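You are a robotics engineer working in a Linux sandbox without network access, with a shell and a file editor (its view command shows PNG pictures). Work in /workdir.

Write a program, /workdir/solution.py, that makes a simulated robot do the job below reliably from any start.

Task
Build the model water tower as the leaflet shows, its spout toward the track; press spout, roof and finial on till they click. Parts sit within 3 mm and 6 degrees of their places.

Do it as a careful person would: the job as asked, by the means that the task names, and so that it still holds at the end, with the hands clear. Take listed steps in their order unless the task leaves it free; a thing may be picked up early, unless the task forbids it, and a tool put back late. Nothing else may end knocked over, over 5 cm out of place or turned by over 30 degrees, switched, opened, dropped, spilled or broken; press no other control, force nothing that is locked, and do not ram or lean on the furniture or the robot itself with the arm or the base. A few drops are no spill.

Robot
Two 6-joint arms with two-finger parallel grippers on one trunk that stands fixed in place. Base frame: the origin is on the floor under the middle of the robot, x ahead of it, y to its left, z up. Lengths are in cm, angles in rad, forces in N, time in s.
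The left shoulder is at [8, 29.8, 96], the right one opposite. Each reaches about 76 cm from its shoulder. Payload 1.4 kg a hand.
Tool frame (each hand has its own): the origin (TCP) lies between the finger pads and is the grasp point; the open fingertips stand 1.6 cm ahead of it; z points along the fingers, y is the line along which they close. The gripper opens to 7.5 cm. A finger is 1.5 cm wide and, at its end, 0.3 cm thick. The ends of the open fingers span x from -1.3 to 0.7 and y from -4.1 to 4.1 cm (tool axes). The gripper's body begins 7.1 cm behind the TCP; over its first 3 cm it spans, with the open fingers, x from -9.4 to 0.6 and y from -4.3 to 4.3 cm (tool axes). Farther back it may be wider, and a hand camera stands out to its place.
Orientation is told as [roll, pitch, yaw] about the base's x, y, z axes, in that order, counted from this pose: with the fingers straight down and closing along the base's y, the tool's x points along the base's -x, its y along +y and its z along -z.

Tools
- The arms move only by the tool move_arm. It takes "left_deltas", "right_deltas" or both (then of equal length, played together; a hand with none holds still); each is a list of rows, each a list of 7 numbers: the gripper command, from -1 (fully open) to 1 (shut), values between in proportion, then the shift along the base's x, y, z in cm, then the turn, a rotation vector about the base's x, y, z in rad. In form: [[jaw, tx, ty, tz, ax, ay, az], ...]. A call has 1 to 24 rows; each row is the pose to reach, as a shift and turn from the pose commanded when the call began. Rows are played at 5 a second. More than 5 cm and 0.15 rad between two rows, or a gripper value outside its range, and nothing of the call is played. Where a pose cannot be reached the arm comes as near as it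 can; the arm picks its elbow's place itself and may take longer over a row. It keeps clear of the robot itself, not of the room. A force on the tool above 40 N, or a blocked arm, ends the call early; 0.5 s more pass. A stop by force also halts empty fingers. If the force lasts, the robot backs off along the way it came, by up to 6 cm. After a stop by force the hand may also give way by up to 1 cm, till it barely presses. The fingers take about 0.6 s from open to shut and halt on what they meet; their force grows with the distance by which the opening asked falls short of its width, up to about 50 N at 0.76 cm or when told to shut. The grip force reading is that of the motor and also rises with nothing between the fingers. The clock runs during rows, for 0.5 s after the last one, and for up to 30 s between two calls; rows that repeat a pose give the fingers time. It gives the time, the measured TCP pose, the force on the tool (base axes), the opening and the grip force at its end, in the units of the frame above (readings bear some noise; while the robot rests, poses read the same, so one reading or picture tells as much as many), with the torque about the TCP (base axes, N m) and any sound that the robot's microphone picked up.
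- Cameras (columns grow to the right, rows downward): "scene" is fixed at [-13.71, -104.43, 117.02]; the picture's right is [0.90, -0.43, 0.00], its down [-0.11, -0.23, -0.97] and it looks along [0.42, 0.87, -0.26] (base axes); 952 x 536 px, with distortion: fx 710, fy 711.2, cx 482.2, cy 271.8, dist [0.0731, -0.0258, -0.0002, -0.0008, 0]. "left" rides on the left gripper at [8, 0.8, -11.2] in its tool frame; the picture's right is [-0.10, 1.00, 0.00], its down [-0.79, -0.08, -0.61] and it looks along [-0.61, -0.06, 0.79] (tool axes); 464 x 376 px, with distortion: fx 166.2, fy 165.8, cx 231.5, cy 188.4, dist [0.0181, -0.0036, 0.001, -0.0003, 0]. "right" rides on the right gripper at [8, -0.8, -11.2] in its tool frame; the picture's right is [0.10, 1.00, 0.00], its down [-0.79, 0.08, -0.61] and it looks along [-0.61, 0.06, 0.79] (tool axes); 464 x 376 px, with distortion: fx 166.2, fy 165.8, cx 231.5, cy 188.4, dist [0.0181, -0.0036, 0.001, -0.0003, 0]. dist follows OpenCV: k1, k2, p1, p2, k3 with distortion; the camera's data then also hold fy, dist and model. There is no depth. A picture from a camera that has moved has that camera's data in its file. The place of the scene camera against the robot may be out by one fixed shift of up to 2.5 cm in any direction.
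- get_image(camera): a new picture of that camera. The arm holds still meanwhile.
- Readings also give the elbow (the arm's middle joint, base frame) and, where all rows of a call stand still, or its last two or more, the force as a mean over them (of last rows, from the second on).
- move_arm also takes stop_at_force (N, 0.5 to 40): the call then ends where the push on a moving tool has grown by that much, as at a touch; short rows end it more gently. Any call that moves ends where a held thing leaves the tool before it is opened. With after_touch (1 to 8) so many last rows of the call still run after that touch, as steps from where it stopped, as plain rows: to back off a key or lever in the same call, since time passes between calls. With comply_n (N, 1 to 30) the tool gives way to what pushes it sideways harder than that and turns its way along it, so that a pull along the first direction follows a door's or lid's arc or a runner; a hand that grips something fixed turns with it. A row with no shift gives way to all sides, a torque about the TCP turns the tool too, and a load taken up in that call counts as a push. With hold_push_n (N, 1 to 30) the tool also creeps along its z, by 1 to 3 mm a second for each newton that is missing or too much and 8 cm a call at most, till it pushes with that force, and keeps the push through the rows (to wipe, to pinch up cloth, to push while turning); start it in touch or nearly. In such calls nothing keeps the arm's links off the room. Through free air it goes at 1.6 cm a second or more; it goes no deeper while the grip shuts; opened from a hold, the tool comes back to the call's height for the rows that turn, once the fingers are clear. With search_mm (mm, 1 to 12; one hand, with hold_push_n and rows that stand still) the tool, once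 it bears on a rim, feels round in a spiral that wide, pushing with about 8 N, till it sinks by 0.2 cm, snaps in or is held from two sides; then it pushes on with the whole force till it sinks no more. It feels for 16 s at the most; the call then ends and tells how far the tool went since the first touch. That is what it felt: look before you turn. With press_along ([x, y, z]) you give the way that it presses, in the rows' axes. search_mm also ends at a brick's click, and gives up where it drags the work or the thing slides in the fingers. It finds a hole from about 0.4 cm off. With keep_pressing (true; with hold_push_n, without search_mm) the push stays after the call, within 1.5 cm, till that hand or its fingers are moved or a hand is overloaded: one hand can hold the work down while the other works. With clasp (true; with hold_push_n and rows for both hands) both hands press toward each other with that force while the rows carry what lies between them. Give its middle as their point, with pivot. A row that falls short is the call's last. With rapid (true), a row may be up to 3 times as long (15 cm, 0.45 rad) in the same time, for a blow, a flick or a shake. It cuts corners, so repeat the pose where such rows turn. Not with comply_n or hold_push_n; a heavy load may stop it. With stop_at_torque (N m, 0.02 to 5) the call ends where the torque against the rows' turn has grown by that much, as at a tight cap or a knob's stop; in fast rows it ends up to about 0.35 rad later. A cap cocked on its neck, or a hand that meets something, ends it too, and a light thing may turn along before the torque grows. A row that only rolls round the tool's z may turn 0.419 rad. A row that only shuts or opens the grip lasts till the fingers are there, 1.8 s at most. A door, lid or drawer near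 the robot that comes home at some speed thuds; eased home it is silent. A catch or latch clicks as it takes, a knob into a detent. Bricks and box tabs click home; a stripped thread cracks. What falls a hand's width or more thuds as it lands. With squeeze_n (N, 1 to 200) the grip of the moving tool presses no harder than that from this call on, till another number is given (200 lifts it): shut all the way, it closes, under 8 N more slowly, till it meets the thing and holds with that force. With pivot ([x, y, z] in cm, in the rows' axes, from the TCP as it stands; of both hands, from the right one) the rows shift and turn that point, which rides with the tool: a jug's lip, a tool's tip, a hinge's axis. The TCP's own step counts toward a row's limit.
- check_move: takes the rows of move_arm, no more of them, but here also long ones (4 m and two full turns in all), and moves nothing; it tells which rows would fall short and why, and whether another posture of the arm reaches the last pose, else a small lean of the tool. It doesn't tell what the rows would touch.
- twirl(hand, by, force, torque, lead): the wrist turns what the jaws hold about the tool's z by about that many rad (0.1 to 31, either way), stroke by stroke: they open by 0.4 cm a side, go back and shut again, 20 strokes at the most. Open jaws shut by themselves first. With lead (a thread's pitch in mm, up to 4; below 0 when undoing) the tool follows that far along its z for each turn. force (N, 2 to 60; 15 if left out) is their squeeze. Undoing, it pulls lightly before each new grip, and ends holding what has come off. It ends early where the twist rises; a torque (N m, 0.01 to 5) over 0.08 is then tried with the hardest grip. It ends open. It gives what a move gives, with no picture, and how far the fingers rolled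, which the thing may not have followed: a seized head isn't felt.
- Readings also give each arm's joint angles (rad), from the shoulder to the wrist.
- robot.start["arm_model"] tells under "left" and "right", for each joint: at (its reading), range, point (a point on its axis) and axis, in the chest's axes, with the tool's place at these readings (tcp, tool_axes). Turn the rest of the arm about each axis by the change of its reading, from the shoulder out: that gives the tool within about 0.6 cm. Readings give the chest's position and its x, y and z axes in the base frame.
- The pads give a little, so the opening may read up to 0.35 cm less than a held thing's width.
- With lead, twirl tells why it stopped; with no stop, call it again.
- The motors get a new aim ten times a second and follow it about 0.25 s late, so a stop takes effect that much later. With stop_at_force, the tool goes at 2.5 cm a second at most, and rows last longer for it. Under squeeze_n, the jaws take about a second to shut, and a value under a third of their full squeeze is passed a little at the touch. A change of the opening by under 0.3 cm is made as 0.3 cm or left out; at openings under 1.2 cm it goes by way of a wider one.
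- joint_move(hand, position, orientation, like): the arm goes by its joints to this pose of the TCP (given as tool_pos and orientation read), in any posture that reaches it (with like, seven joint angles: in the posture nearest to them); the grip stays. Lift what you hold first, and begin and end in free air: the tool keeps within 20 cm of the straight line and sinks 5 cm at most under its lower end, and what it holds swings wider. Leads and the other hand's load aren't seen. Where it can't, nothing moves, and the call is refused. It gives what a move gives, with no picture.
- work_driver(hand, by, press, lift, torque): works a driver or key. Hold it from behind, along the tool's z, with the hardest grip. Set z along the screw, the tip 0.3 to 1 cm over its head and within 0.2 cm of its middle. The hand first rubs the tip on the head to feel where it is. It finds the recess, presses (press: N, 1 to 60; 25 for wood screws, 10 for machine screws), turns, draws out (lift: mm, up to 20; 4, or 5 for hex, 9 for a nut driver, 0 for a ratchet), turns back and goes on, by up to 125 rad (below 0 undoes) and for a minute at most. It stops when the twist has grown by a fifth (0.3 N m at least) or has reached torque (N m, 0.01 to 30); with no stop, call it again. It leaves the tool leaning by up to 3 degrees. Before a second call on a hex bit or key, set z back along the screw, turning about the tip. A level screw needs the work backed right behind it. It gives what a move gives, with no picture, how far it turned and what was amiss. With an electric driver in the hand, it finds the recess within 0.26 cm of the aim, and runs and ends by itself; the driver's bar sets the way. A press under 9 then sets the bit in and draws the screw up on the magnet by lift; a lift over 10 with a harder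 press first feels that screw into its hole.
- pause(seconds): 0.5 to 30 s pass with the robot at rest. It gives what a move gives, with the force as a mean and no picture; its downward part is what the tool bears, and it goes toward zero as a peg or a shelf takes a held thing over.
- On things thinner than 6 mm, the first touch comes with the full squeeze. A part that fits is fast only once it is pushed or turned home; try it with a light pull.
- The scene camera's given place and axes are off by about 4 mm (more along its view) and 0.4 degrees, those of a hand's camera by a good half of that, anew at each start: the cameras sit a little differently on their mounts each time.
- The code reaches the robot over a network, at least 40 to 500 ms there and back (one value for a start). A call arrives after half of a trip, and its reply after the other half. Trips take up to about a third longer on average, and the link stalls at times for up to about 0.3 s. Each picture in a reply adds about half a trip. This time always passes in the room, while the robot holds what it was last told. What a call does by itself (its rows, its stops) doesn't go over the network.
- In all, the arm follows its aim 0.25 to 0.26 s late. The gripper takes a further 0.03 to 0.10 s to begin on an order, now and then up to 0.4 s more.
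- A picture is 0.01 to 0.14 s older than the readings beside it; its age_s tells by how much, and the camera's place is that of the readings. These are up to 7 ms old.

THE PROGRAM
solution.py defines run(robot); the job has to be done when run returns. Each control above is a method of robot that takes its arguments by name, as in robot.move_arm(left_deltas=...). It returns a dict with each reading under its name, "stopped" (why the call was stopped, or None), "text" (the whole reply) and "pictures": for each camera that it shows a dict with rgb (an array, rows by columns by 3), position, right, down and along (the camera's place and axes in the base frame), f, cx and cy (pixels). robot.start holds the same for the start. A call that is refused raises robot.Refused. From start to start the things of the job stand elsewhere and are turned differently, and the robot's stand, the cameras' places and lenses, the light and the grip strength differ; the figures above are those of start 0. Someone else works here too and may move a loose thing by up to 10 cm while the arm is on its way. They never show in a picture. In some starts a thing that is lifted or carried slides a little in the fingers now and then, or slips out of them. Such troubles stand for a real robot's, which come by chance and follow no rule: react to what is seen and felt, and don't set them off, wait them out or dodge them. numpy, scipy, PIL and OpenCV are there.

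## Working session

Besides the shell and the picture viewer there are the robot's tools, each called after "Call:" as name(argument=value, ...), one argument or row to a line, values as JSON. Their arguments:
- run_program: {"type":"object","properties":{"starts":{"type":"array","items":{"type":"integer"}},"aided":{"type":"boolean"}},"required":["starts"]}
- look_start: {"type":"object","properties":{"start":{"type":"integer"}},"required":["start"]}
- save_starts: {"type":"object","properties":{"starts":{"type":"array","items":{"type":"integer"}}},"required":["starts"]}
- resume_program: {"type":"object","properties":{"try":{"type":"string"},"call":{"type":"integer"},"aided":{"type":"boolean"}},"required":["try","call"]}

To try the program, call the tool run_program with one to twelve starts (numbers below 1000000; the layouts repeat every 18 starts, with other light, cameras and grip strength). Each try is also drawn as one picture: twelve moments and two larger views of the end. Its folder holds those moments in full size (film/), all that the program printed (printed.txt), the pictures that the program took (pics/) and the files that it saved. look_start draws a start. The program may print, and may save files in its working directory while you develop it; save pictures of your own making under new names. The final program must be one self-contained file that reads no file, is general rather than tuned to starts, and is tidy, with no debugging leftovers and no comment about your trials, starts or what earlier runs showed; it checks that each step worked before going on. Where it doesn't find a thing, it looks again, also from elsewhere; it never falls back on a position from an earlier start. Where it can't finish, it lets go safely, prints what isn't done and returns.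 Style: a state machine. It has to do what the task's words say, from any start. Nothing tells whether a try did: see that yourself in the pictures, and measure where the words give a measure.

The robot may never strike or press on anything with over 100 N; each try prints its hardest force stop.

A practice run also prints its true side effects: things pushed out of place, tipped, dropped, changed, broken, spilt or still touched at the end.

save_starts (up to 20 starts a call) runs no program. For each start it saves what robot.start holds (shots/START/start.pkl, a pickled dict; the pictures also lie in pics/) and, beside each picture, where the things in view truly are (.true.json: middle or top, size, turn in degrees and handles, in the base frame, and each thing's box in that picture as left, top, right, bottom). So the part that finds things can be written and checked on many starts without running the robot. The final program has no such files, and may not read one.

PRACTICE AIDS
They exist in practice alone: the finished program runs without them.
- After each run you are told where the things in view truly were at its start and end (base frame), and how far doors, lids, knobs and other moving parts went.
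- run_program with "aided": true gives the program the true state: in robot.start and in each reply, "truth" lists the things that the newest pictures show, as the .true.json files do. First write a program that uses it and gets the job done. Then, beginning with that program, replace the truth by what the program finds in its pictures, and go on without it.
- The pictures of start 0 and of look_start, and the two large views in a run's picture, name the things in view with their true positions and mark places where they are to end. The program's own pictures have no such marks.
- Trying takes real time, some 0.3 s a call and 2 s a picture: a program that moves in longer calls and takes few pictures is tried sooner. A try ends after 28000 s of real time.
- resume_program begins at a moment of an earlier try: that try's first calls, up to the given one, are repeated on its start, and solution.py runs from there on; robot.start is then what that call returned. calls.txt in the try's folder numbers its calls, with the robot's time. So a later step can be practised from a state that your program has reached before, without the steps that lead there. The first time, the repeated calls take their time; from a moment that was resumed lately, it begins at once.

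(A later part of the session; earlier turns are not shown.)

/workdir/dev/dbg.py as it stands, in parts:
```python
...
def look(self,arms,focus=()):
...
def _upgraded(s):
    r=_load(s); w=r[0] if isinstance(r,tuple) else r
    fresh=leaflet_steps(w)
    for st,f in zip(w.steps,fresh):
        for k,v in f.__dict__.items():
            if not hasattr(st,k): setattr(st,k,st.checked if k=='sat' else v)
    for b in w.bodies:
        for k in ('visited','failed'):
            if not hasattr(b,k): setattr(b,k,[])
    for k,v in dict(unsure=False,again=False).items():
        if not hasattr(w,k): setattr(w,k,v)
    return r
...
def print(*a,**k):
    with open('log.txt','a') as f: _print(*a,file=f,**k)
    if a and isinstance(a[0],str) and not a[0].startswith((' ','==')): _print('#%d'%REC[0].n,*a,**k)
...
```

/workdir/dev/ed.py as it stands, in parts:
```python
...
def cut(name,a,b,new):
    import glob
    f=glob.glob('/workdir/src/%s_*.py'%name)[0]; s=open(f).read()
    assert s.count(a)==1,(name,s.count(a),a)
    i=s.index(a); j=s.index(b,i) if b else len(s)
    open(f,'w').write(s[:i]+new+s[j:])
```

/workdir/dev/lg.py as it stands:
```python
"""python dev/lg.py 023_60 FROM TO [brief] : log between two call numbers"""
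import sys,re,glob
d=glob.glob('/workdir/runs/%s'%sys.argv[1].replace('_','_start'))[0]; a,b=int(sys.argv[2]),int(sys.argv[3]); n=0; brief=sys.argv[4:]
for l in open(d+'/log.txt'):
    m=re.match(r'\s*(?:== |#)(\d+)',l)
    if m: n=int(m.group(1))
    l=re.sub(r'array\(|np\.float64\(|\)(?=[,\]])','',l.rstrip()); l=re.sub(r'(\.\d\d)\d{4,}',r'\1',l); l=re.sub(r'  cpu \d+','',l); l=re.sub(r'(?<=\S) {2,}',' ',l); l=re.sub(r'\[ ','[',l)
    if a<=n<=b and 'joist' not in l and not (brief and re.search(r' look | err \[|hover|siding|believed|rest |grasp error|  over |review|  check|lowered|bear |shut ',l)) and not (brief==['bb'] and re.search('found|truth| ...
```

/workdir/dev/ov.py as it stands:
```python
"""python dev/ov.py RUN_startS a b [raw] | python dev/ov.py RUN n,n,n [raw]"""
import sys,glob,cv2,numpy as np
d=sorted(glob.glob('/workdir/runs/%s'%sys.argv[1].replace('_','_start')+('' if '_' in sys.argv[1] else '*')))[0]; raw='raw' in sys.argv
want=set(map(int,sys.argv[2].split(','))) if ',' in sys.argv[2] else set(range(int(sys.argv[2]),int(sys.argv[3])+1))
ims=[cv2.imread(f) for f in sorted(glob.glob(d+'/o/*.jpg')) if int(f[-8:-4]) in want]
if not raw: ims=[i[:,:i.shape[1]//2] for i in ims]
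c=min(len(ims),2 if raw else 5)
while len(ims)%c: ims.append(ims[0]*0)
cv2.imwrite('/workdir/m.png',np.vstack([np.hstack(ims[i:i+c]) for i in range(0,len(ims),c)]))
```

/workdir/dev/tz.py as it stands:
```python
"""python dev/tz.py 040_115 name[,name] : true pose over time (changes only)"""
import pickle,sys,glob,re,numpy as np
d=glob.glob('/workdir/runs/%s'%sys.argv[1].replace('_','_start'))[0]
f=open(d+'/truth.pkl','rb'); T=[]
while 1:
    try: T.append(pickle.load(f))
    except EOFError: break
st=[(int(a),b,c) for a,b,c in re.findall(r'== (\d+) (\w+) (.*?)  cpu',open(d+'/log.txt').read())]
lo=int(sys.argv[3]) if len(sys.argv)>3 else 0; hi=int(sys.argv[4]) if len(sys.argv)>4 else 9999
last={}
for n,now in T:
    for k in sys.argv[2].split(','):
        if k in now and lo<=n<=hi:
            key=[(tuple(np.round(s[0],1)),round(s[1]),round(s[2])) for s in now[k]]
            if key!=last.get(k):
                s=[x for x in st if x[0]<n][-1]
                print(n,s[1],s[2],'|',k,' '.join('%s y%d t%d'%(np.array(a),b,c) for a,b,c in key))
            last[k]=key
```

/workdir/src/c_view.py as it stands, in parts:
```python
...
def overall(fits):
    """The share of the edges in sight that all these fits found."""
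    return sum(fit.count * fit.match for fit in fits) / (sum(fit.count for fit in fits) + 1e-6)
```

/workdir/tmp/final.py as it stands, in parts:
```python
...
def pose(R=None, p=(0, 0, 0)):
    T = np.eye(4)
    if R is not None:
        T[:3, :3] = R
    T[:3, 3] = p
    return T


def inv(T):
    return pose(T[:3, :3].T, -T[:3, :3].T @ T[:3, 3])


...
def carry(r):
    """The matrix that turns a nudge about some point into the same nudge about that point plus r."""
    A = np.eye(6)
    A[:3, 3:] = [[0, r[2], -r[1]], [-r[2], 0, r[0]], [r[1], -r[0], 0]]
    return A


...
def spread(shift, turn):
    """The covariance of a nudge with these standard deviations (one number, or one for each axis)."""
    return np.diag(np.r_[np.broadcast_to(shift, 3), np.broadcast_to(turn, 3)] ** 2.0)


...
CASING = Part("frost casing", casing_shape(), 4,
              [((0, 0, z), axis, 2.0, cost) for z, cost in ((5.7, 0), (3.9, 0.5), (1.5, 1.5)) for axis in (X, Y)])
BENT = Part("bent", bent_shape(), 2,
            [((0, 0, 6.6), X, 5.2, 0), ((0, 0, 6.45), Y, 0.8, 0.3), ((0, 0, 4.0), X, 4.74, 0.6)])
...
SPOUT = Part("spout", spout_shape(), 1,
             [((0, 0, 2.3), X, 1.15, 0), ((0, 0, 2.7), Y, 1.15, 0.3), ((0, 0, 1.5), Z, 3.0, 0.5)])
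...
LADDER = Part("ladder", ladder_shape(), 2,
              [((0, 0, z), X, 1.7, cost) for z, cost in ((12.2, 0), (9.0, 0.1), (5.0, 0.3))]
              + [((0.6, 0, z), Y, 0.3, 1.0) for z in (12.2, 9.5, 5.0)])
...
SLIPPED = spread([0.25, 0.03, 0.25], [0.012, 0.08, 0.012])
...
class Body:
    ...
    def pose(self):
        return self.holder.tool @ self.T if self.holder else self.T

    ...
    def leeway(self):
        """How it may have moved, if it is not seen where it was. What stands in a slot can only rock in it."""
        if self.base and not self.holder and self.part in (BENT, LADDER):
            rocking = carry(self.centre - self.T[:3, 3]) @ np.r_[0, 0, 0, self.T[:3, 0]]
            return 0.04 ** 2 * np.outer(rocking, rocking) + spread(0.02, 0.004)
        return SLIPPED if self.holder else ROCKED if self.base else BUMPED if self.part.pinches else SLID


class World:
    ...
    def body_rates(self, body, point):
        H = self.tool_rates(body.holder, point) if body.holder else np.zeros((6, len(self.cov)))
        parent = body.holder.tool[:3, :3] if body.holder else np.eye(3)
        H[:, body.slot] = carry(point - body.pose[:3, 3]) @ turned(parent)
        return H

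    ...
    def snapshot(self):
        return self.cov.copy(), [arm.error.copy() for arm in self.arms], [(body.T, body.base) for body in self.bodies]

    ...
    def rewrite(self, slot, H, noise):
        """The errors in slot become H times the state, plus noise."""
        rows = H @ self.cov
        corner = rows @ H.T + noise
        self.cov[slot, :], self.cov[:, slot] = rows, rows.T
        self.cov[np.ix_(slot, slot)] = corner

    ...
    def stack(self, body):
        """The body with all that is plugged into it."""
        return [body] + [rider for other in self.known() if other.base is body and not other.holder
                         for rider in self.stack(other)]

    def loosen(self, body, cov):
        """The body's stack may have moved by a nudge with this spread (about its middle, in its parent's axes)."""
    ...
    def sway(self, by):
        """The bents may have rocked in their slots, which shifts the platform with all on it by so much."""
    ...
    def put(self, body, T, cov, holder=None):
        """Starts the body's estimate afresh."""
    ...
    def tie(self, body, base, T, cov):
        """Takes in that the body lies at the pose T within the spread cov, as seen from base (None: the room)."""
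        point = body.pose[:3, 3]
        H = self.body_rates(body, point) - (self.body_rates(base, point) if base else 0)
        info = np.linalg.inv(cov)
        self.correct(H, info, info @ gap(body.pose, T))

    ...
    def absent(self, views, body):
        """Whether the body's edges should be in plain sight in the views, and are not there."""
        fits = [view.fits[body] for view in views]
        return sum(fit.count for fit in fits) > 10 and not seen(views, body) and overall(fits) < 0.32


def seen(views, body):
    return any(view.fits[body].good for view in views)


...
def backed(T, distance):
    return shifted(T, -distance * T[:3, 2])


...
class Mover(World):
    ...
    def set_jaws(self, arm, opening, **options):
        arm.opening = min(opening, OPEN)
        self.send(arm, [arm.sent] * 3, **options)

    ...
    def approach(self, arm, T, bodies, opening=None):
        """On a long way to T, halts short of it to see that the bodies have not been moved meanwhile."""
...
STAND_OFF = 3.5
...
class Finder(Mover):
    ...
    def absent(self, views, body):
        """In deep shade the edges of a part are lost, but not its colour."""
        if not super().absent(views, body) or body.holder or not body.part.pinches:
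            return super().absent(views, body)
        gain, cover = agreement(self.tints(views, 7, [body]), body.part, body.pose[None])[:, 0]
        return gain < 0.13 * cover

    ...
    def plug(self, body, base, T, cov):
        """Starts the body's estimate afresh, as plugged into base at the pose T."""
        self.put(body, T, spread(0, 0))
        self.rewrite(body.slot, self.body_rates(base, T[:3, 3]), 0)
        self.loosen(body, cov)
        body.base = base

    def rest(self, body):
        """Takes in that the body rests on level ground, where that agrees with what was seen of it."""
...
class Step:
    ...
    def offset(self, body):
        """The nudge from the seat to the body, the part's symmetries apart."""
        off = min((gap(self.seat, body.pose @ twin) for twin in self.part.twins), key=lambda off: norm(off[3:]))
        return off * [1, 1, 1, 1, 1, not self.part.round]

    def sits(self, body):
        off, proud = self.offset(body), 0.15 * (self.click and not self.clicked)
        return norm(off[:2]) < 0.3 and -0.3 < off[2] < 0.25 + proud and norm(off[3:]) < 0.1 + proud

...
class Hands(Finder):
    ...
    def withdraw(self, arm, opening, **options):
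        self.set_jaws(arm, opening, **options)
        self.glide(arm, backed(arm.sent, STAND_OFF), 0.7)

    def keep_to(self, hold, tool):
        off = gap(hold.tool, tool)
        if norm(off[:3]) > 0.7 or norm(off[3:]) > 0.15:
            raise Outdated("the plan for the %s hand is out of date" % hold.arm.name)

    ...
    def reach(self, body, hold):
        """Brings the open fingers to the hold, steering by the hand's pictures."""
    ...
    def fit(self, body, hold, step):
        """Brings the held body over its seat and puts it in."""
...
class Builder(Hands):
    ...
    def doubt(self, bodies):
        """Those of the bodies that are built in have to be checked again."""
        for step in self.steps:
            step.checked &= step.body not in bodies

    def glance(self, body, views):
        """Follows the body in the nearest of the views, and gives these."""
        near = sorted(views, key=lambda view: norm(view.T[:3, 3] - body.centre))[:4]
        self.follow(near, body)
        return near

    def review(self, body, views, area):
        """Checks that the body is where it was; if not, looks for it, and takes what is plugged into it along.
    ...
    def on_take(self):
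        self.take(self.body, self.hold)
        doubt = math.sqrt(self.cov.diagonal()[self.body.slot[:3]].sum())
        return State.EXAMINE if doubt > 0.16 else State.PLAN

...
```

```bash
cd /workdir && python dev/lg.py 040_115 607 965 b | cut -c1-200 | head -170
```

```text
== 607 CHECK roof
== 609 CHOOSE roof
      truth [36.3 1. 87.8] (91.0, 0) est [36.147 1.015 87.594] 114 0
== 609 INSPECT finial
      found 29 finial [37.696 36.651 72.812] [0.925 0.378 0.037] 0.63/31 0.47/30
      found 27 finial [37.666 36.595 72.697] [0.93 0.364 0.053] 0.59/31 0.46/29
== 615 PLAN finial
      truth [37.7 36.6 72.6] (23.0, 90) est [37.661 36.597 72.652] 112 88
   plan [('left', [37.6, 36.7, 74. ], [-0.23, -0.19, -0.96], 1.3, 1.9, ('left', [35.6, 2.3, 90.1], [0.39, -0.87, -0.31], 1.3, 3.0] 8.89
== 615 TAKE finial
== 625 PLAN finial
   plan [('left', [37.6, 36.7, 76.6], [-0.21, -0.19, -0.96], 1.17, None, ('left', [35.6, 2.4, 90.1], [0.39, -0.88, -0.29], 1.17, 2.87] 1.03
== 625 FIT finial
fit: the finial has slid in the fingers
== 627 RECOVER finial
== 627 CHOOSE finial
== 627 CHECK roof
== 629 CHOOSE roof
      truth [36.3 1. 87.8] (91.0, 0) est [36.117 1.007 87.599] 114 1
== 629 EXAMINE finial
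      found 16 finial [33.403 5.412 94.979] [-0.936 0.014 -0.35 ] 0.41/21 0.64/17 0.42/15
      found 11 finial [33.437 5.596 95.009] [-0.796 0.043 -0.604] 0.47/20 0.41/24 0.24/15!
== 636 PLAN finial
   plan [('left', [33.5, 6.8, 95.1], [-0.07, -0.95, -0.29], 1.17, None, ('left', [36.2, 2.4, 90.3], [-0.1 , -0.93, -0.35], 1.17, 2.87] 1.20
== 636 FIT finial
fit: the finial has slid in the fingers
== 644 RECOVER finial
== 649 CHOOSE finial
== 649 CHECK roof
== 655 CHOOSE roof
      truth [36.3 1. 87.8] (91.0, 0) est [36.227 0.976 87.621] 114 1
== 655 EXAMINE finial
      NOT found 9 finial [28.959 27.307 93.806] [-0.942 -0.008 -0.335] 0.54/20 0.51/12 0.47/10
      NOT found 4 finial [28.503 26.581 94.51 ] [-0.1 0.067 0.993] 0.28/23! 0.44/17 0.48/15
== 662 PLAN finial
   plan [('left', [28.8, 27. , 95.2], [0. , -0.01, -1. ], 1.17, None, ('left', [38.5, 18.1, 74.6], [-0.39, 0.24, -0.89], 1.17, 1.77] None
== 662 SET_DOWN finial
== 672 CHOOSE finial
      truth [38. 18.1 73.2] (17.0, 90) est [37.918 18.223 73.565] 19 90
== 672 INSPECT finial
      found 32 finial [37.845 18.112 73.373] [0.313 -0.95 0.026] 0.63/32 0.67/32
      found 32 finial [37.855 17.992 73.321] [0.305 -0.951 0.044] 0.59/32 0.67/32
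== 678 PLAN finial
      truth [38. 18.1 73.2] (17.0, 90) est [37.827 18.108 73.261] 18 89
   plan [('left', [37.9, 18.3, 74.4], [-0.12, 0.17, -0.98], 1.3, 3.0, ('left', [35.3, 1.7, 90. ], [0.79, -0.58, -0.21], 1.3, 3.0] 6.36
== 678 TAKE finial
== 694 PLAN finial
   plan [('left', [38. , 18.3, 76.8], [-0.1 , 0.11, -0.99], 1.19, None, ('left', [35.3, 1.7, 90. ], [0.79, -0.58, -0.19], 1.19, 2.88] 2.10
== 694 FIT finial
fit: the finial has slid in the fingers
== 697 RECOVER finial
== 698 CHOOSE finial
== 698 CHECK roof
== 704 CHOOSE roof
      truth [36.3 1. 87.8] (91.0, 0) est [36.168 1.023 87.634] 114 1
== 704 EXAMINE finial
      NOT found 2 finial [28.844 27.308 93.881] [-0.965 0.004 -0.26 ] 0.42/18 0.37/11! 0.41/11
      NOT found 1 finial [30.656 28.668 93.13 ] [-0.426 0.057 -0.903] 0.00/0! 0.12/17! 0.20/14!
== 711 PLAN finial
   plan [('left', [28.6, 27. , 95. ], [0., 0., -1.], 1.19, None, ('left', [37.9, 18.2, 74.3], [-0.03, 0.2 , -0.98], 1.19, 1.79] None
== 711 SET_DOWN finial
== 722 CHOOSE finial
      truth [38.1 18.2 73.2] (-11.0, 90) est [37.882 18.333 73.337] -11 90
== 722 INSPECT finial
      found 29 finial [38.021 18.144 73.296] [-0.207 -0.976 0.067] 0.67/32 0.48/30
      found 27 finial [37.941 18.243 73.348] [-0.208 -0.978 0.032] 0.63/32 0.51/30
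== 728 PLAN finial
      truth [38.1 18.2 73.2] (-11.0, 90) est [37.922 18.235 73.25 ] -12 89
   plan [('left', [38.1, 18.5, 74.4], [-0.04, 0.1 , -0.99], 1.3, 3.0, ('left', [36. , 2.2, 89.8], [0.16, -0.98, -0.1 ], 1.3, 3.0] 6.53
== 728 TAKE finial
   #738 TRUE MOVE finial [38.1 18.2 73.2] [38.2 18.2 73.7] -12.0 90
== 741 PLAN finial
   plan [('left', [38.1, 18.5, 76.7], [-0.04, 0.08, -1. ], 1.21, None, ('left', [36. , 2. , 89.8], [0.16, -0.98, -0.14], 1.21, 2.91] 3.13
== 741 FIT finial
fit: the finial has slid in the fingers
== 744 RECOVER finial
== 745 CHOOSE finial
== 745 CHECK roof
== 751 CHOOSE roof
      truth [36.3 1. 87.8] (91.0, 0) est [36.166 1.032 87.636] 114 1
== 751 EXAMINE finial
      NOT found 3 finial [29.065 27.328 94.151] [-0.985 0.001 -0.171] 0.55/19 0.34/9! 0.40/9!
      NOT found 1 finial [28.861 27.086 94.704] [-0.994 -0.019 0.109] 0.47/18 0.37/13! 0.29/13!
== 759 PLAN finial
   plan [('left', [28.8, 27. , 95.1], [-0., -0., -1.], 1.21, None, ('left', [37.5, 17.9, 74.4], [-0., -0., -1.], 1.21, 2.91] None
== 759 SET_DOWN finial
== 769 CHOOSE finial
      truth [38. 18.1 73.2] (152.0, 90) est [37.827 18.161 73.207] 147 82
== 769 INSPECT finial
      found 30 finial [37.924 18.029 73.308] [0.466 0.884 0.049] 0.73/33 0.45/30
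      found 28 finial [37.874 18.076 73.29 ] [0.484 0.872 0.075] 0.45/31 0.69/33
== 773 PLAN finial
      truth [38. 18.1 73.2] (152.0, 90) est [37.862 18.059 73.237] 150 88
   plan [('left', [37.9, 18.1, 74.3], [-0.18, -0.33, -0.93], 1.3, 3.0, ('left', [35.2, 0.6, 90.2], [0.83, 0.37, -0.41], 1.3, 3.0] 5.29
== 773 TAKE finial
== 783 EXAMINE finial
      found 16 finial [37.869 15.948 81.666] [-0.921 -0.003 -0.388] 0.44/18 0.69/13 0.73/12
      found 15 finial [37.894 15.991 81.552] [-0.913 0.002 -0.407] 0.40/17 0.68/13 0.71/12
== 790 PLAN finial
   plan [('left', [37.8, 16. , 82.8], [-0.18, -0.33, -0.93], 1.17, None, ('left', [35.1, 0.6, 90.1], [0.84, 0.37, -0.39], 1.17, 2.87] 1.40
== 790 FIT finial
fit: the plan for the left hand is out of date
== 833 RECOVER finial
== 835 CHOOSE finial
== 835 EXAMINE finial
      found 14 finial [36.67 1.144 94.812] [-0.91 0.016 -0.414] 0.53/16 0.63/8 0.68/7
      found 9 finial [36.245 0.996 94.781] [-0.828 0.003 -0.56 ] 0.55/17 0.00/0! 0.00/0!
== 841 PLAN finial
   plan [('left', [35.5, 0.6, 94.9], [0.81, 0.37, -0.45], 1.17, None, ('left', [35.6, 1.1, 90.1], [0.9 , 0.14, -0.41], 1.17, 2.87] 1.23
== 841 FIT finial
     home sunk 0.50 [0.1 0. 2.2] 89.77 []
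== 858 RELEASE finial
  lean 0.98
   #862 TRUE MOVE platform [36.4 1.1 81.6] [35.7 0.7 81.6] -67.0 0
   #862 TRUE MOVE tank [37.1 1.3 84.1] [36.4 1. 84.1] -140.0 0
   #862 TRUE MOVE spout [32.1 -0.7 83.3] [31.3 -1. 83.2] -70.0 0
   #862 TRUE MOVE roof [37.1 1.3 87.8] [36.4 1. 87.8] 91.0 0
  lean 0.17
  lean 0.04
== 870 CHECK finial
== 872 CHOOSE finial
      truth [36.4 1.1 90.1] (145.0, 0) est [36.41 1.009 90.142] 99 0
== 872 REGRIP finial
   plan [('right', [36.2, 0.9, 90.9], [0.16, 0.13, -0.98], 1.3, 3.0)]
== 883 PRESS finial
   #887 TEXT heard: snap
== 888 RELEASE finial
  lean 0.12
== 894 CHECK finial
== 898 CHOOSE finial
      truth [36.4 0.9 90. ] (144.0, 0) est [36.325 0.909 89.932] 99 1
== 898 INSPECT ladder
== 904 PLAN ladder
      truth [44. -28. 79.2] (-86.0, 0) est [43.723 -28.113 79.236] -86 0
   plan [('left', [43.6, -26.4, 82.7], [0.07, -0.95, -0.3 ], 0.3, 2.0, ('left', [38.6, 4.2, 83.1], [0.39, -0.87, -0.31], 0.3, 0.89] 7.39
== 904 TAKE ladder
== 919 EXAMINE ladder
   FELL SHORT left [1.055 1.09 1.031 -0.147 1.953 0.212] [-0.353 0.508 1.474 -0.022 -0.027 0.159] _width: 7.5
right_grasp_force: 0.0
right_joint angles: [-0.047, 0.024, 0.0, 1.726, 1.396, 1.571, -0.009]
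right_elbow: [8.59, -30.1, 122.39]
left joints allow a turn about the tool's z of: [0.0, -1.745]
chest position: [-0.0, -0.0, 96.0]
chest axes: [[1.0, 0.0, 0.0], [0.0, 1.0, 0.0], [0.0, 0.0, 1.0]]
examine: there is no clear way for the left arm
== 921 RECOVER ladder
== 926 CHOOSE ladder
== 926 EXAMINE ladder
      found 507 ladder [39.063 -22.943 85.915] [-0.624 0.038 0.78 ] 0.00/0! 0.00/0! 0.00/0!
      found 170 ladder [45.069 -27.997 84.137] [-0.951 0. -0.308] 0.76/83 0.70/131 0.68/135
== 935 PLAN ladder
   plan [('left', [43.8, -27. , 87.4], [0.76, -0.56, -0.34], 0.26, None, ('left', [38.6, 4.3, 82.8], [0.41, -0.86, -0.31], 0.26, 0.86] 4.72
== 935 FIT ladder
      miss [-0.112 -0.101 -1.394 -0.002 0.003 0. ]
      miss [0.297 -0.116 -0.97 -0.009 -0.017 0.002]
      miss [0.089 0.015 -1.275 -0.002 0.005 0.008]
      miss [0.105 -0.02 -1.248 -0.002 0.006 0.005]
     home sunk 0.85 [-3.2 2.7 4.9] 82.03 []
== 957 RELEASE ladder
== 960 CHECK ladder
== 962 CHOOSE ladder
      truth [39.5 2.7 79.6] (-66.0, 0) est [39.29 2.674 79.605] -67 0
== 962 FINISH ladder
the water tower is built
```

```bash
cd /workdir && python dev/lg.py 040_115 625 644 | cut -c1-200; python dev/lg.py 040_115 694 697 | cut -c1-200;  python dev/lg.py 040_115 741 744 | cut -c1-200; python dev/lg.py 040_115 790 858 | cut -c1-200; python dev/tz.py 040_115 finial 620 700;  python dev/ov.py 040_115 625,627,638,643,644,694,697,744
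```

```text
   #625 look l tan[0.73/141] finial[0.45/20]
         finial err [0.17 0.12 0.1 ] y-4 t90
== 625 PLAN finial
   plan [('left', [37.6, 36.7, 76.6], [-0.21, -0.19, -0.96], 1.17, None, ('left', [35.6, 2.4, 90.1], [0.39, -0.88, -0.29], 1.17, 2.87] 1.03
== 625 FIT finial
   #627 look l roof[0.60/66] finial[!0.32/20]
         finial err [0.07 0.12 -0.21] y187 t2
fit: the finial has slid in the fingers
== 627 RECOVER finial
== 627 CHOOSE finial
== 627 CHECK roof
   #628 look l tre[0.85/43] tank[0.73/31] roof[0.59/63]
   #629 look r foo[0.61/114] tre[0.88/30] atform[0.46/54] tank[0.73/50] roof[0.52/70]
         roof err [0.04 0.1 -0.23] y157 t0
  check [-0.034 0.076 -0.035 -0.014 -0.005 -0. ] lean 0.08
== 629 CHOOSE roof
      truth [36.3 1. 87.8] (91.0, 0) est [36.117 1.007 87.599] 114 1
== 629 EXAMINE finial
   #631 look l
   #634 look r foo[0.72/72] tre[0.80/115]
   #636 look r foo[0.60/210] tre[0.62/152]
      believed 16 finial [33.403 5.412 94.979] [-0.936 0.014 -0.35 ] 0.41/21 0.64/17 0.42/15
      found 16 finial [33.403 5.412 94.979] [-0.936 0.014 -0.35 ] 0.41/21 0.64/17 0.42/15
      found 11 finial [33.437 5.596 95.009] [-0.796 0.043 -0.604] 0.47/20 0.41/24 0.24/15!
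== 636 PLAN finial
   plan [('left', [33.5, 6.8, 95.1], [-0.07, -0.95, -0.29], 1.17, None, ('left', [36.2, 2.4, 90.3], [-0.1 , -0.93, -0.35], 1.17, 2.87] 1.20
== 636 FIT finial
   #640 look r foo[0.67/209] tan[0.90/48] roof[0.76/58] finial[!0.34/14]
   #641 look l roof[0.61/68] finial[!0.34/19]
         finial err [0.1 0.16 -0.1 ] y157 t5
   #643 look r foo[0.65/210] tan[0.90/45] roof[0.79/58] finial[!0.37/17]
   #644 look l roof[0.62/66] finial[!0.27/21]
         finial err [0.13 0.26 -0.11] y157 t5
fit: the finial has slid in the fingers
== 644 RECOVER finial
   #694 look l tan[0.86/77] foo[0.64/45] finial[0.51/20]
         finial err [0.19 0.08 0.04] y83 t90
== 694 PLAN finial
   plan [('left', [38. , 18.3, 76.8], [-0.1 , 0.11, -0.99], 1.19, None, ('left', [35.3, 1.7, 90. ], [0.79, -0.58, -0.19], 1.19, 2.88] 2.10
== 694 FIT finial
   #697 look l roof[0.71/61] finial[!0.32/20]
         finial err [0.11 0.15 -0.13] y196 t4
fit: the finial has slid in the fingers
== 697 RECOVER finial
   #741 look l tan[0.76/109] finial[0.46/20]
         finial err [0.08 -0.13 -0.3 ] y54 t90
== 741 PLAN finial
   plan [('left', [38.1, 18.5, 76.7], [-0.04, 0.08, -1. ], 1.21, None, ('left', [36. , 2. , 89.8], [0.16, -0.98, -0.14], 1.21, 2.91] 3.13
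== 741 FIT finial
   #744 look l roof[0.68/67] finial[!0.26/19]
         finial err [0.25 -0.3 0.1 ] y107 t4
fit: the finial has slid in the fingers
== 744 RECOVER finial
   #790 look r foo[0.86/12] tan[0.72/120]
      believed 16 finial [37.869 15.948 81.666] [-0.921 -0.003 -0.388] 0.44/18 0.69/13 0.73/12
      found 16 finial [37.869 15.948 81.666] [-0.921 -0.003 -0.388] 0.44/18 0.69/13 0.73/12
      found 15 finial [37.894 15.991 81.552] [-0.913 0.002 -0.407] 0.40/17 0.68/13 0.71/12
== 790 PLAN finial
   plan [('left', [37.8, 16. , 82.8], [-0.18, -0.33, -0.93], 1.17, None, ('left', [35.1, 0.6, 90.1], [0.84, 0.37, -0.39], 1.17, 2.87] 1.40
== 790 FIT finial
   #796 look r foo[0.67/51] tre[0.80/34] roof[0.74/69] finial[!0.72/6]
   #797 look l roof[0.65/66] finial[0.52/17]
         finial err [0.12 0.02 -0.08] y226 t1
   #799 look r foo[0.67/47] tre[0.77/36] roof[0.72/67]
   #800 look l roof[0.67/63] finial[0.52/17]
         finial err [0.2 0.11 -0.06] y226 t2
   #802 look r foo[0.66/47] tre[0.76/37] roof[0.74/60]
   #803 look l tre[0.69/12] roof[0.67/62] finial[0.51/14]
         finial err [0.32 0.18 0. ] y225 t3
   #805 look r foo[0.66/47] tre[0.78/37] roof[0.73/59]
   #806 look l foo[0.68/8] tre[0.53/12] roof[0.66/62] finial[0.48/14]
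         finial err [0.22 0.13 0.04] y226 t3
  hover [0. 0.] [-0.054 -0.036 0.648 0.004 -0.005 0. ]
     over 0.15 sunk -0.11 [-0.6 -5.4 2. ]
     over 0.4 sunk -0.05 [-0.1 -1.3 2.5]
     over 0.7 sunk 0.02 [-0.5 0.3 3. ]
   #811 look r foo[0.61/46] tre[0.80/37] roof[0.77/56]
   #812 look l tre[0.78/9] roof[0.69/62] finial[0.51/14]
         finial err [0.27 0.17 -0.03] y226 t3
  hover [0. 0.04] [-0.144 -0.013 0.785 -0.003 -0.013 0. ]
   #814 look r foo[0.64/44] tre[0.80/37] roof[0.78/58]
   #815 look l foo[0.72/8] tre[0.68/11] roof[0.67/62] finial[0.49/14]
         finial err [0.29 0.17 -0.02] y226 t4
  hover [0. 0.04] [-0.036 -0.006 0.694 0.003 -0.01 0. ]
     over 0.15 sunk -0.10 [0. -0.1 2.5]
     over 0.4 sunk -0.03 [-0.4 1.7 2.8]
     over 0.7 sunk 0.03 [-0.1 2.1 3.7]
   #820 look r foo[0.61/44] tre[0.77/37] roof[0.77/58]
   #821 look l tre[0.69/11] roof[0.68/64] finial[0.56/13]
         finial err [0.27 0.15 -0.05] y226 t4
  hover [0. 0.12] [-0.233 0.049 0.767 0.001 -0.014 0. ]
   #823 look r foo[0.64/43] tre[0.79/37] roof[0.76/61]
   #824 look l foo[0.68/8] tre[0.67/12] roof[0.70/66] finial[0.56/13]
         finial err [0.25 0.08 -0.01] y226 t5
  hover [0. 0.12] [-0.175 0.077 0.71 -0.002 -0.006 0. ]
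   #826 look r foo[0.62/43] tre[0.81/37] roof[0.76/59]
   #827 look l foo[0.69/9] tre[0.65/14] roof[0.67/65] finial[0.48/13]
         finial err [0.26 0.07 0.04] y225 t5
  hover [0. 0.12] [0.031 0.073 0.661 0.002 -0. -0. ]
     over 0.15 sunk -0.09 [-0.3 1.2 2.5]
     over 0.4 sunk -0.03 [-0.9 0.5 3.6]
     over 0.7 sunk 0.04 [-0.5 0.6 4.1]
   #832 look r foo[0.58/43] tre[0.78/37] roof[0.76/58]
   #833 look l foo[0.71/9] tre[0.64/10] roof[0.68/65] finial[0.59/13]
         finial err [0.2 0.15 0.02] y226 t5
fit: the plan for the left hand is out of date
== 833 RECOVER finial
== 835 CHOOSE finial
== 835 EXAMINE finial
   #837 look l
   #839 look r foo[0.53/43] tre[0.85/64]
   #841 look r foo[0.59/38] tre[0.84/64]
      believed 14 finial [36.67 1.144 94.812] [-0.91 0.016 -0.414] 0.53/16 0.63/8 0.68/7
      found 14 finial [36.67 1.144 94.812] [-0.91 0.016 -0.414] 0.53/16 0.63/8 0.68/7
      found 9 finial [36.245 0.996 94.781] [-0.828 0.003 -0.56 ] 0.55/17 0.00/0! 0.00/0!
== 841 PLAN finial
   plan [('left', [35.5, 0.6, 94.9], [0.81, 0.37, -0.45], 1.17, None, ('left', [35.6, 1.1, 90.1], [0.9 , 0.14, -0.41], 1.17, 2.87] 1.23
== 841 FIT finial
   #845 look r foo[0.60/81] tre[0.81/23] roof[0.60/61] finial[0.74/21]
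   #846 look l tre[0.74/41] roof[0.68/64] finial[0.47/16]
         finial err [0.24 0.04 0.08] y211 t3
   #848 look r foo[0.61/82] tre[0.86/22] roof[0.64/56] finial[0.80/18]
   #849 look l tre[0.76/43] roof[0.59/64] finial[0.43/16]
         finial err [0.13 0.03 -0.01] y211 t2
   #851 look r foo[0.60/82] tre[0.81/23] roof[0.64/54] finial[0.79/16]
   #852 look l tre[0.67/49] roof[0.59/64] finial[0.48/16]
         finial err [0.18 0.11 -0.03] y211 t2
   #854 look r foo[0.61/82] tre[0.81/23] roof[0.65/52] finial[0.83/17]
   #855 look l tre[0.67/46] roof[0.58/63] finial[0.45/16]
         finial err [0.13 0.1 0.05] y211 t2
  hover [0.12 -0.08] [0.152 -0.073 0.763 -0.006 -0.006 -0. ]
     over 0.15 sunk 0.21 [-0.8 -1. 1.2]
     over 0.4 sunk 0.44 [-0.2 0.3 1.1]
     home sunk 0.50 [0.1 0. 2.2] 89.77 []
== 858 RELEASE finial
620 TAKE finial | finial [37.7 36.6 72.6] y23 t90
622 TAKE finial | finial [37.7 36.6 72.7] y-68 t90
623 TAKE finial | finial [37.7 36.6 72.7] y-79 t90
624 TAKE finial | finial [37.7 36.5 75. ] y-70 t90
626 FIT finial | finial [34.4  5.6 96.6] y121 t2
630 EXAMINE finial | finial [33.5  5.3 95.2] y93 t2
638 FIT finial | finial [36.3  0.9 92.2] y91 t5
642 FIT finial | finial [36.4  0.8 91.6] y91 t5
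643 FIT finial | finial [36.4  0.8 91.5] y91 t5
645 RECOVER finial | finial [36.4  0.8 91.6] y91 t5
646 RECOVER finial | finial [36.5  0.8 93. ] y91 t5
647 RECOVER finial | finial [36.4  0.7 96.8] y91 t5
648 RECOVER finial | finial [29.3 30.7 98.4] y-159 t74
649 RECOVER finial | finial [29.3 30.8 98.4] y-159 t74
655 CHECK roof | finial [29.3 30.8 98.5] y-159 t74
656 EXAMINE finial | finial [29.1 27.3 93.6] y-102 t75
664 SET_DOWN finial | finial [38.2 18.1 75.5] y-1 t94
666 SET_DOWN finial | finial [38.  18.  73.5] y14 t91
667 SET_DOWN finial | finial [37.9 18.  73.5] y15 t91
668 SET_DOWN finial | finial [38.1 18.  73.3] y14 t91
669 SET_DOWN finial | finial [38.  18.  73.2] y11 t91
670 SET_DOWN finial | finial [38.  18.1 73.2] y11 t91
671 SET_DOWN finial | finial [38.  18.1 73.2] y17 t90
691 TAKE finial | finial [38.1 18.1 73.3] y18 t90
693 TAKE finial | finial [38.  18.1 75.6] y17 t90
695 FIT finial | finial [38.6 17.5 87.4] y17 t90
696 FIT finial | finial [32.4  4.  96. ] y130 t4
697 FIT finial | finial [32.4  4.  96.1] y130 t4
698 RECOVER finial | finial [29.1 30.8 98.9] y119 t82
```

View /workdir/m.png

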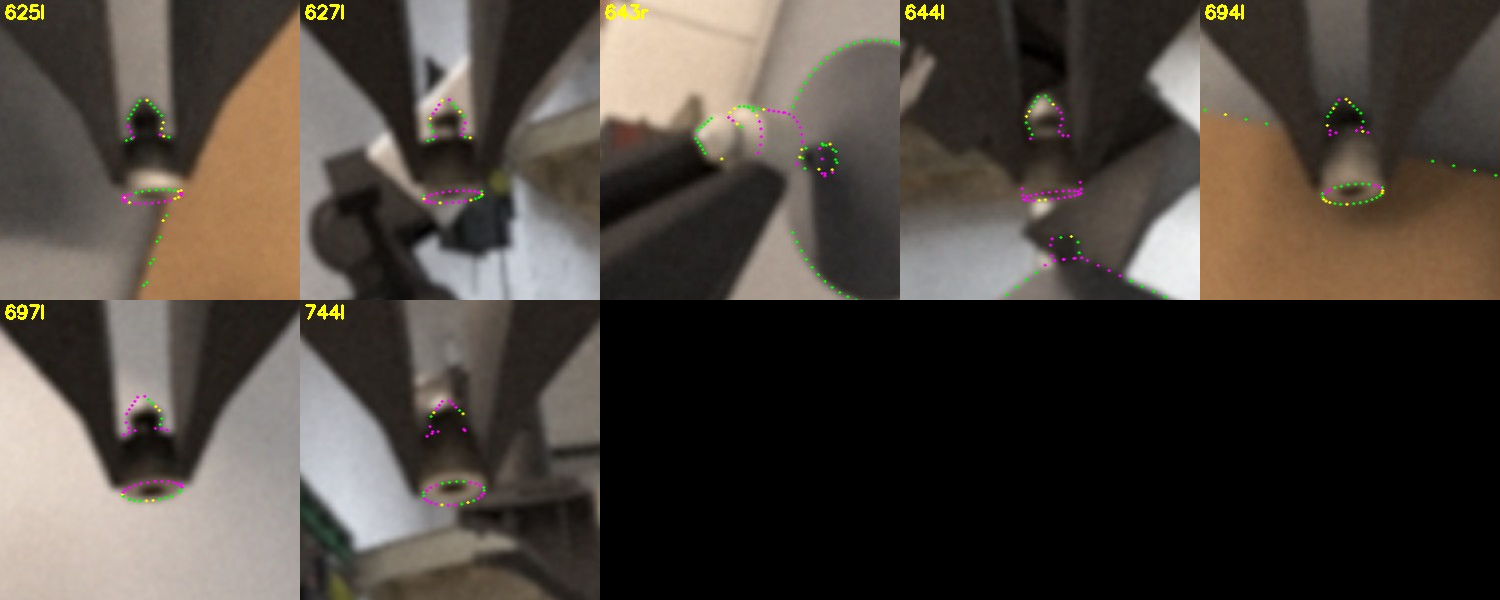

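```bash
cd /workdir/dev && cat > p40.py <<'E'
from ed import *
# -- leeway of the spout on its peg
cut('e','''        """How it may have moved, if it is not seen where it was.''','''        return SLIPPED if self.holder''','''        """How it may have moved, if it is not seen where it was. What stands in a slot can only rock in it,
        and the spout only tilt and turn on its peg."""
        if self.base and not self.holder and self.part in (BENT, LADDER, SPOUT):
            play = spread([0.03, 0.03, 0.1], 0.05) if self.part is SPOUT else spread(0.02, 0.004)
            rocking, about_foot = np.r_[0, 0, 0, self.T[:3, 0]], carry(self.centre - self.T[:3, 3])
            return about_foot @ (0.04 ** 2 * np.outer(rocking, rocking) + play) @ about_foot.T
''')
E
sed -n 1,30p ed.py
```

```text
"""tiny editing helper"""
def sub(name,old,new):
    import glob
    f=glob.glob('/workdir/src/%s_*.py'%name)[0]; s=open(f).read()
    assert s.count(old)==1,(name,s.count(old),old)
    open(f,'w').write(s.replace(old,new))
def cut(name,a,b,new):
    import glob
    f=glob.glob('/workdir/src/%s_*.py'%name)[0]; s=open(f).read()
    assert s.count(a)==1,(name,s.count(a),a)
    i=s.index(a); j=s.index(b,i) if b else len(s)
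    open(f,'w').write(s[:i]+new+s[j:])
```

```bash
cd /workdir/dev && cat >> p40.py <<'E'
# -- riders
sub('e','''    visited the poses from which it was taken, failed the holds on it that went wrong."""''',
'''    visited the poses from which it was taken, failed the holds on it that went wrong.
    riders are the bodies that are plugged into it while it is held or sought, each with its pose in this one's frame.
    """''')
sub('e','self.decoys, self.visited, self.failed = [], [], []','self.decoys, self.visited, self.failed, self.riders = [], [], [], []')
cut('e','''    def let_go(self, body):''','''    def tie(self''','''    def plug(self, body, base, T, cov):
        """Starts the body's estimate afresh, as plugged into base at the pose T."""
        self.put(body, T, spread(0, 0))
        self.rewrite(body.slot, self.body_rates(base, T[:3, 3]), 0)
        self.loosen(body, cov)
        body.base = base

    def stow_riders(self, body):
        """What is plugged into the body goes along with it unseen, till it is put back in its place on it."""
        body.riders = [(rider, inv(body.T) @ rider.T) for rider in self.stack(body)[1:]]
        for rider, _ in body.riders:
            rider.T = None

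    def place_riders(self, body):
        for rider, T in body.riders:
            self.plug(rider, rider.base, body.T @ T, spread(0.05, 0.01))

    def let_go(self, body):
        self.rewrite(body.slot, self.body_rates(body, body.pose[:3, 3]), 0)
        body.T, body.holder.load, body.holder = body.pose, None, None
        self.place_riders(body)

    def lose(self, body):
        for each in self.stack(body):
            each.T = each.base = None

''')
cut('h','    def plug(self','    def rest(self','')
sub('f','''            body.T = body.T if body.base else None
''','''            if not body.base:
                self.lose(body)
''')
sub('i','''        self.put(body, centred, spread(''','''        self.stow_riders(body)
        self.put(body, centred, spread(''')
sub('k','''        before, riders = self.snapshot(), [(rider, inv(body.T) @ rider.T) for rider in self.stack(body)[1:]]
        for rider, _ in riders:
            rider.T = None
''','''        before = self.snapshot()
        self.stow_riders(body)
''')
sub('k','''            return not gone or bool(riders) and bool(body.part.pinches)
        for rider, T in riders:
            self.plug(rider, rider.base, body.T @ T, spread(0.05, 0.01))
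        return True''','''            return not gone or bool(body.riders) and bool(body.part.pinches)
        self.place_riders(body)
        return True''')
sub('k','''        for body in sorted(self.parts, key=search_order):
            if body.base and not body.holder:
                if self.absent(self.glance(body, views), body) and not (body.part is CASING and self.platform.base):
                    self.doubt([body])
            elif not body.holder and not self.review(body, views, ((20, right - 18), (68, left + 22))):
                body.T = None
''','''        for body in sorted(self.parts, key=search_order):
            if body.holder or (body.base and body.T is None):
                continue
            if not body.base:
                if not self.review(body, views, ((20, right - 18), (68, left + 22))):
                    self.lose(body)
            elif self.absent(self.glance(body, views), body) and not (body.part is CASING and self.platform.base):
                self.doubt([body])
''')
sub('k','''            body.T, body.base = None, None
            body.decoys''','''            self.lose(body)
            body.decoys''')
sub('k','''                step.body, step.sat, step.clicked = None, False, False
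''','''                step.body, step.sat, step.clicked = None, False, False
            elif step.body is self.platform and not step.sits(step.body):
                step.checked = False
''')
sub('k','''    def on_take(self):
''','''    def on_take(self):
        self.doubt(self.stack(self.body))
''')
sub('k','''        if not step.clicked:
            body.failed.append(self.hold)
''','''        if not step.clicked:
            body.failed.append(self.hold)
            self.doubt(step.bases)
''')
# -- the base anchors the depth
sub('i','''        arm = hold.arm

        def goal():''','''        arm, bodies = hold.arm, [body.base] * (body.base in self.parts) + [body]

        def goal():''')
sub('i','''            look([arm], [body])
            self.keep_to(hold, goal())''','''            look([arm], bodies)
            self.keep_to(hold, goal())''')
sub('i','self.approach(arm, backed(goal(), STAND_OFF), [body], hold.opening)','self.approach(arm, backed(goal(), STAND_OFF), bodies, hold.opening)')
cut('i','''        """Shuts the fingers on the body and what it stands on''',None,'''        """Shuts the fingers on the body and what it stands on, harder and harder, till a click is heard or they
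        close too far, which tips the platform. The click fixes the body's turn on its peg, so while it is askew
        it only gets a light pinch, which rights it."""
        arm, step = hold.arm, self.step
        for attempt in range(5):
            self.reach(body, hold)
            print("     askew %.3f" % step.offset(body)[5])  #DBG
            askew = attempt < 4 and abs(step.offset(body)[5]) > 0.05
            for squeeze in (4,) if askew else (12, 25, 40):
                self.set_jaws(arm, 0, squeeze_n=squeeze)
                print("     pinch", squeeze, arm.width, hold.width, arm.force)  #DBG
                if step.clicked or arm.width < hold.width - 0.3:
                    break
            self.withdraw(arm, hold.opening, squeeze_n=200)
            self.loosen(body, body.leeway)
            if step.clicked or not askew:
                break
        self.sway(0.3)
''')
# -- absence needs more evidence where few edges show
sub('e','''        """Whether the body's edges should be in plain sight in the views, and are not there."""
        fits = [view.fits[body] for view in views]
        return sum(fit.count for fit in fits) > 10 and not seen(views, body) and overall(fits) < 0.32
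''','''        """Whether the body's edges should be in plain sight in the views, and are not there;
        the fewer they are, the more of them must be amiss."""
        fits = [view.fits[body] for view in views]
        count = sum(fit.count for fit in fits)
        return count > 10 and not seen(views, body) and overall(fits) < 0.33 - 2.2 / count
''')
E
python p40.py && sed -i "s/for k in ('visited','failed'):/for k in ('visited','failed','riders'):/" dbg.py && cd .. && grep -n "def overall" -A6 src/c_view.py && grep -n "\.base = None\|base = None\|\.T = None\|, None$" src/[e-k]*.py
```

```text
262:def overall(fits):
263-    """The share of the edges in sight that all these fits found."""
264-    return sum(fit.count * fit.match for fit in fits) / (sum(fit.count for fit in fits) + 1e-6)
src/e_world.py:134:        self.T = self.holder = self.base = None
src/e_world.py:276:        body.T, body.holder, body.base = T, holder, None
src/e_world.py:293:            rider.T = None
src/e_world.py:301:        body.T, body.holder.load, body.holder = body.pose, None, None
src/e_world.py:306:            each.T = each.base = None
src/f_move.py:260:            ray, info = rot(Z * azimuth) @ rot(Y * rise) @ X, None
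src/g_grasp.py:102:        cost, least, self.openings[index] = np.inf, 0.04 + self.reserves[index[1]] / 2, None
src/g_grasp.py:142:            self.source.cost[index], self.source.openings[index] = 0.0, None
src/i_hands.py:90:        self.steps, self.step = leaflet_steps(self), None
src/k_job.py:174:        body, step, self.hold = self.body, self.step, None
src/k_job.py:258:        step, body, self.hold = self.step, self.body, None
src/k_job.py:268:            body.base = None
src/k_job.py:271:            body.base = None
```

```bash
cd /workdir && python dev/build.py 040_start115@443
```

```text
(no output)
```

Call:
resume_program(
  try="040_start115",
  call=443,
  aided=true,
)

```text
start 115: the program ran to its end; ended at 1613 s after 515 calls; force stops 0; side effects: none; picture: runs/041_start115/film.png
truly, at the start (base frame, cm): water tower footing middle [34.5, 0.5, 73.0], turned -66.0 degrees; frost casing middle [37.9, -23.9, 76.1], turned -62.0 degrees; trestle bent middle [33.4, -18.7, 76.6], turned -86.0 degrees; trestle bent middle [43.3, -18.1, 76.6], turned -86.0 degrees; tank platform middle [27.4, 30.4, 74.1], turned -81.0 degrees; water tank middle [49.9, 33.3, 74.9], turned 169.0 degrees; tower ladder middle [44.0, -28.0, 79.2], turned -86.0 degrees; water spout middle [36.0, 15.6, 73.2], turned -116.0 degrees; tank roof middle [48.9, 15.7, 74.2], turned -23.0 degrees; roof finial middle [37.7, 36.6, 72.6], turned 23.0 degrees; trestle parts rack middle [38.7, -22.9, 72.8], turned -86.0 degrees; tank parts rack middle [37.5, 26.0, 72.8], turned -90.0 degrees; water tower leaflet middle [65.7, 8.9, 85.3], turned -85.0 degrees
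truly, at the end (base frame, cm): water tower footing middle [34.5, 0.5, 73.0], turned -66.0 degrees; frost casing middle [36.1, 1.2, 76.7], turned -156.0 degrees; trestle bent middle [38.0, 2.1, 77.0], turned -66.0 degrees; trestle bent middle [34.2, 0.3, 77.0], turned -66.0 degrees; tank platform middle [35.4, 0.9, 81.0], turned -65.0 degrees; water tank middle [36.1, 1.2, 83.5], turned -170.0 degrees; tower ladder middle [39.5, 2.7, 79.6], turned -66.0 degrees; water spout middle [31.1, -1.0, 82.7], turned -68.0 degrees; tank roof middle [36.1, 1.2, 87.2], turned 15.0 degrees; roof finial middle [36.1, 1.2, 89.4], turned 105.0 degrees; tank parts rack middle [37.5, 26.0, 72.8], turned -90.0 degrees; trestle parts rack middle [38.7, -22.9, 72.8], turned -86.0 degrees
#462 check: the platform does not sit in its place
#549 press: the plan for the right hand is out of date
#565 press: the plan for the right hand is out of date
#678 press: the plan for the left hand is out of date
#958 not done: spout (no click heard)
```

```bash
cd /workdir; for d in runs/03[459]_* runs/04*; do echo $d $(stat -c %y $d/film.png | cut -c12-19) first $(ls -tr $d/o/*.jpg 2>/dev/null | head -1 | xargs stat -c %y | cut -c12-19) last $(ls -t $d/o/*.jpg | head -1 | xargs stat -c %y | cut -c12-19) calls $(wc -l < $d/calls.txt) cpu $(grep -o "cpu [0-9]*" $d/log.txt | tail -1) pics $(ls $d/pics | grep -c png); done; nproc; uptime
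```

```text
runs/034_start12 00:00:00 first 23:33:12 last 00:03:59 calls 725 cpu cpu 191 pics 297
runs/034_start23 00:00:00 first 23:33:35 last 00:00:24 calls 629 cpu cpu 130 pics 264
runs/034_start59 00:00:00 first 23:33:29 last 00:04:07 calls 677 cpu cpu 184 pics 288
runs/035_start108 00:00:00 first 00:11:17 last 00:36:11 calls 612 cpu cpu 156 pics 254
runs/035_start109 00:00:00 first 00:10:59 last 00:37:33 calls 584 cpu cpu 159 pics 251
runs/035_start116 00:00:00 first 00:11:51 last 00:42:34 calls 691 cpu cpu 175 pics 291
runs/035_start118 00:00:00 first 00:10:42 last 00:46:40 calls 800 cpu cpu 159 pics 325
runs/035_start121 00:00:00 first 00:10:55 last 00:38:32 calls 657 cpu cpu 143 pics 277
runs/039_start110 00:00:00 first 01:31:26 last 02:07:37 calls 688 cpu cpu 156 pics 271
runs/039_start111 00:00:00 first 01:32:01 last 01:56:28 calls 620 cpu cpu 172 pics 263
runs/039_start112 00:00:00 first 01:31:53 last 02:06:42 calls 656 cpu cpu 174 pics 269
runs/039_start115 00:00:00 first 01:31:54 last 01:51:41 calls 446 cpu cpu 175 pics 161
runs/039_start123 00:00:00 first 01:31:36 last 02:03:11 calls 711 cpu cpu 190 pics 301
runs/039_start124 00:00:00 first 01:32:10 last 02:16:23 calls 788 cpu cpu 255 pics 323
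runs/040_start113 00:00:00 first 02:34:20 last 03:09:13 calls 650 cpu cpu 154 pics 269
runs/040_start114 00:00:00 first 02:33:58 last 03:05:23 calls 619 cpu cpu 138 pics 259
runs/040_start115 00:00:00 first 02:33:52 last 03:31:19 calls 965 cpu cpu 241 pics 382
runs/041_start115 00:00:00 first 04:23:31 last 04:48:47 calls 958 cpu cpu 80 pics 197
2
 04:50:44 up 17:41,  0 users,  load average: 0.04, 0.03, 0.00
```

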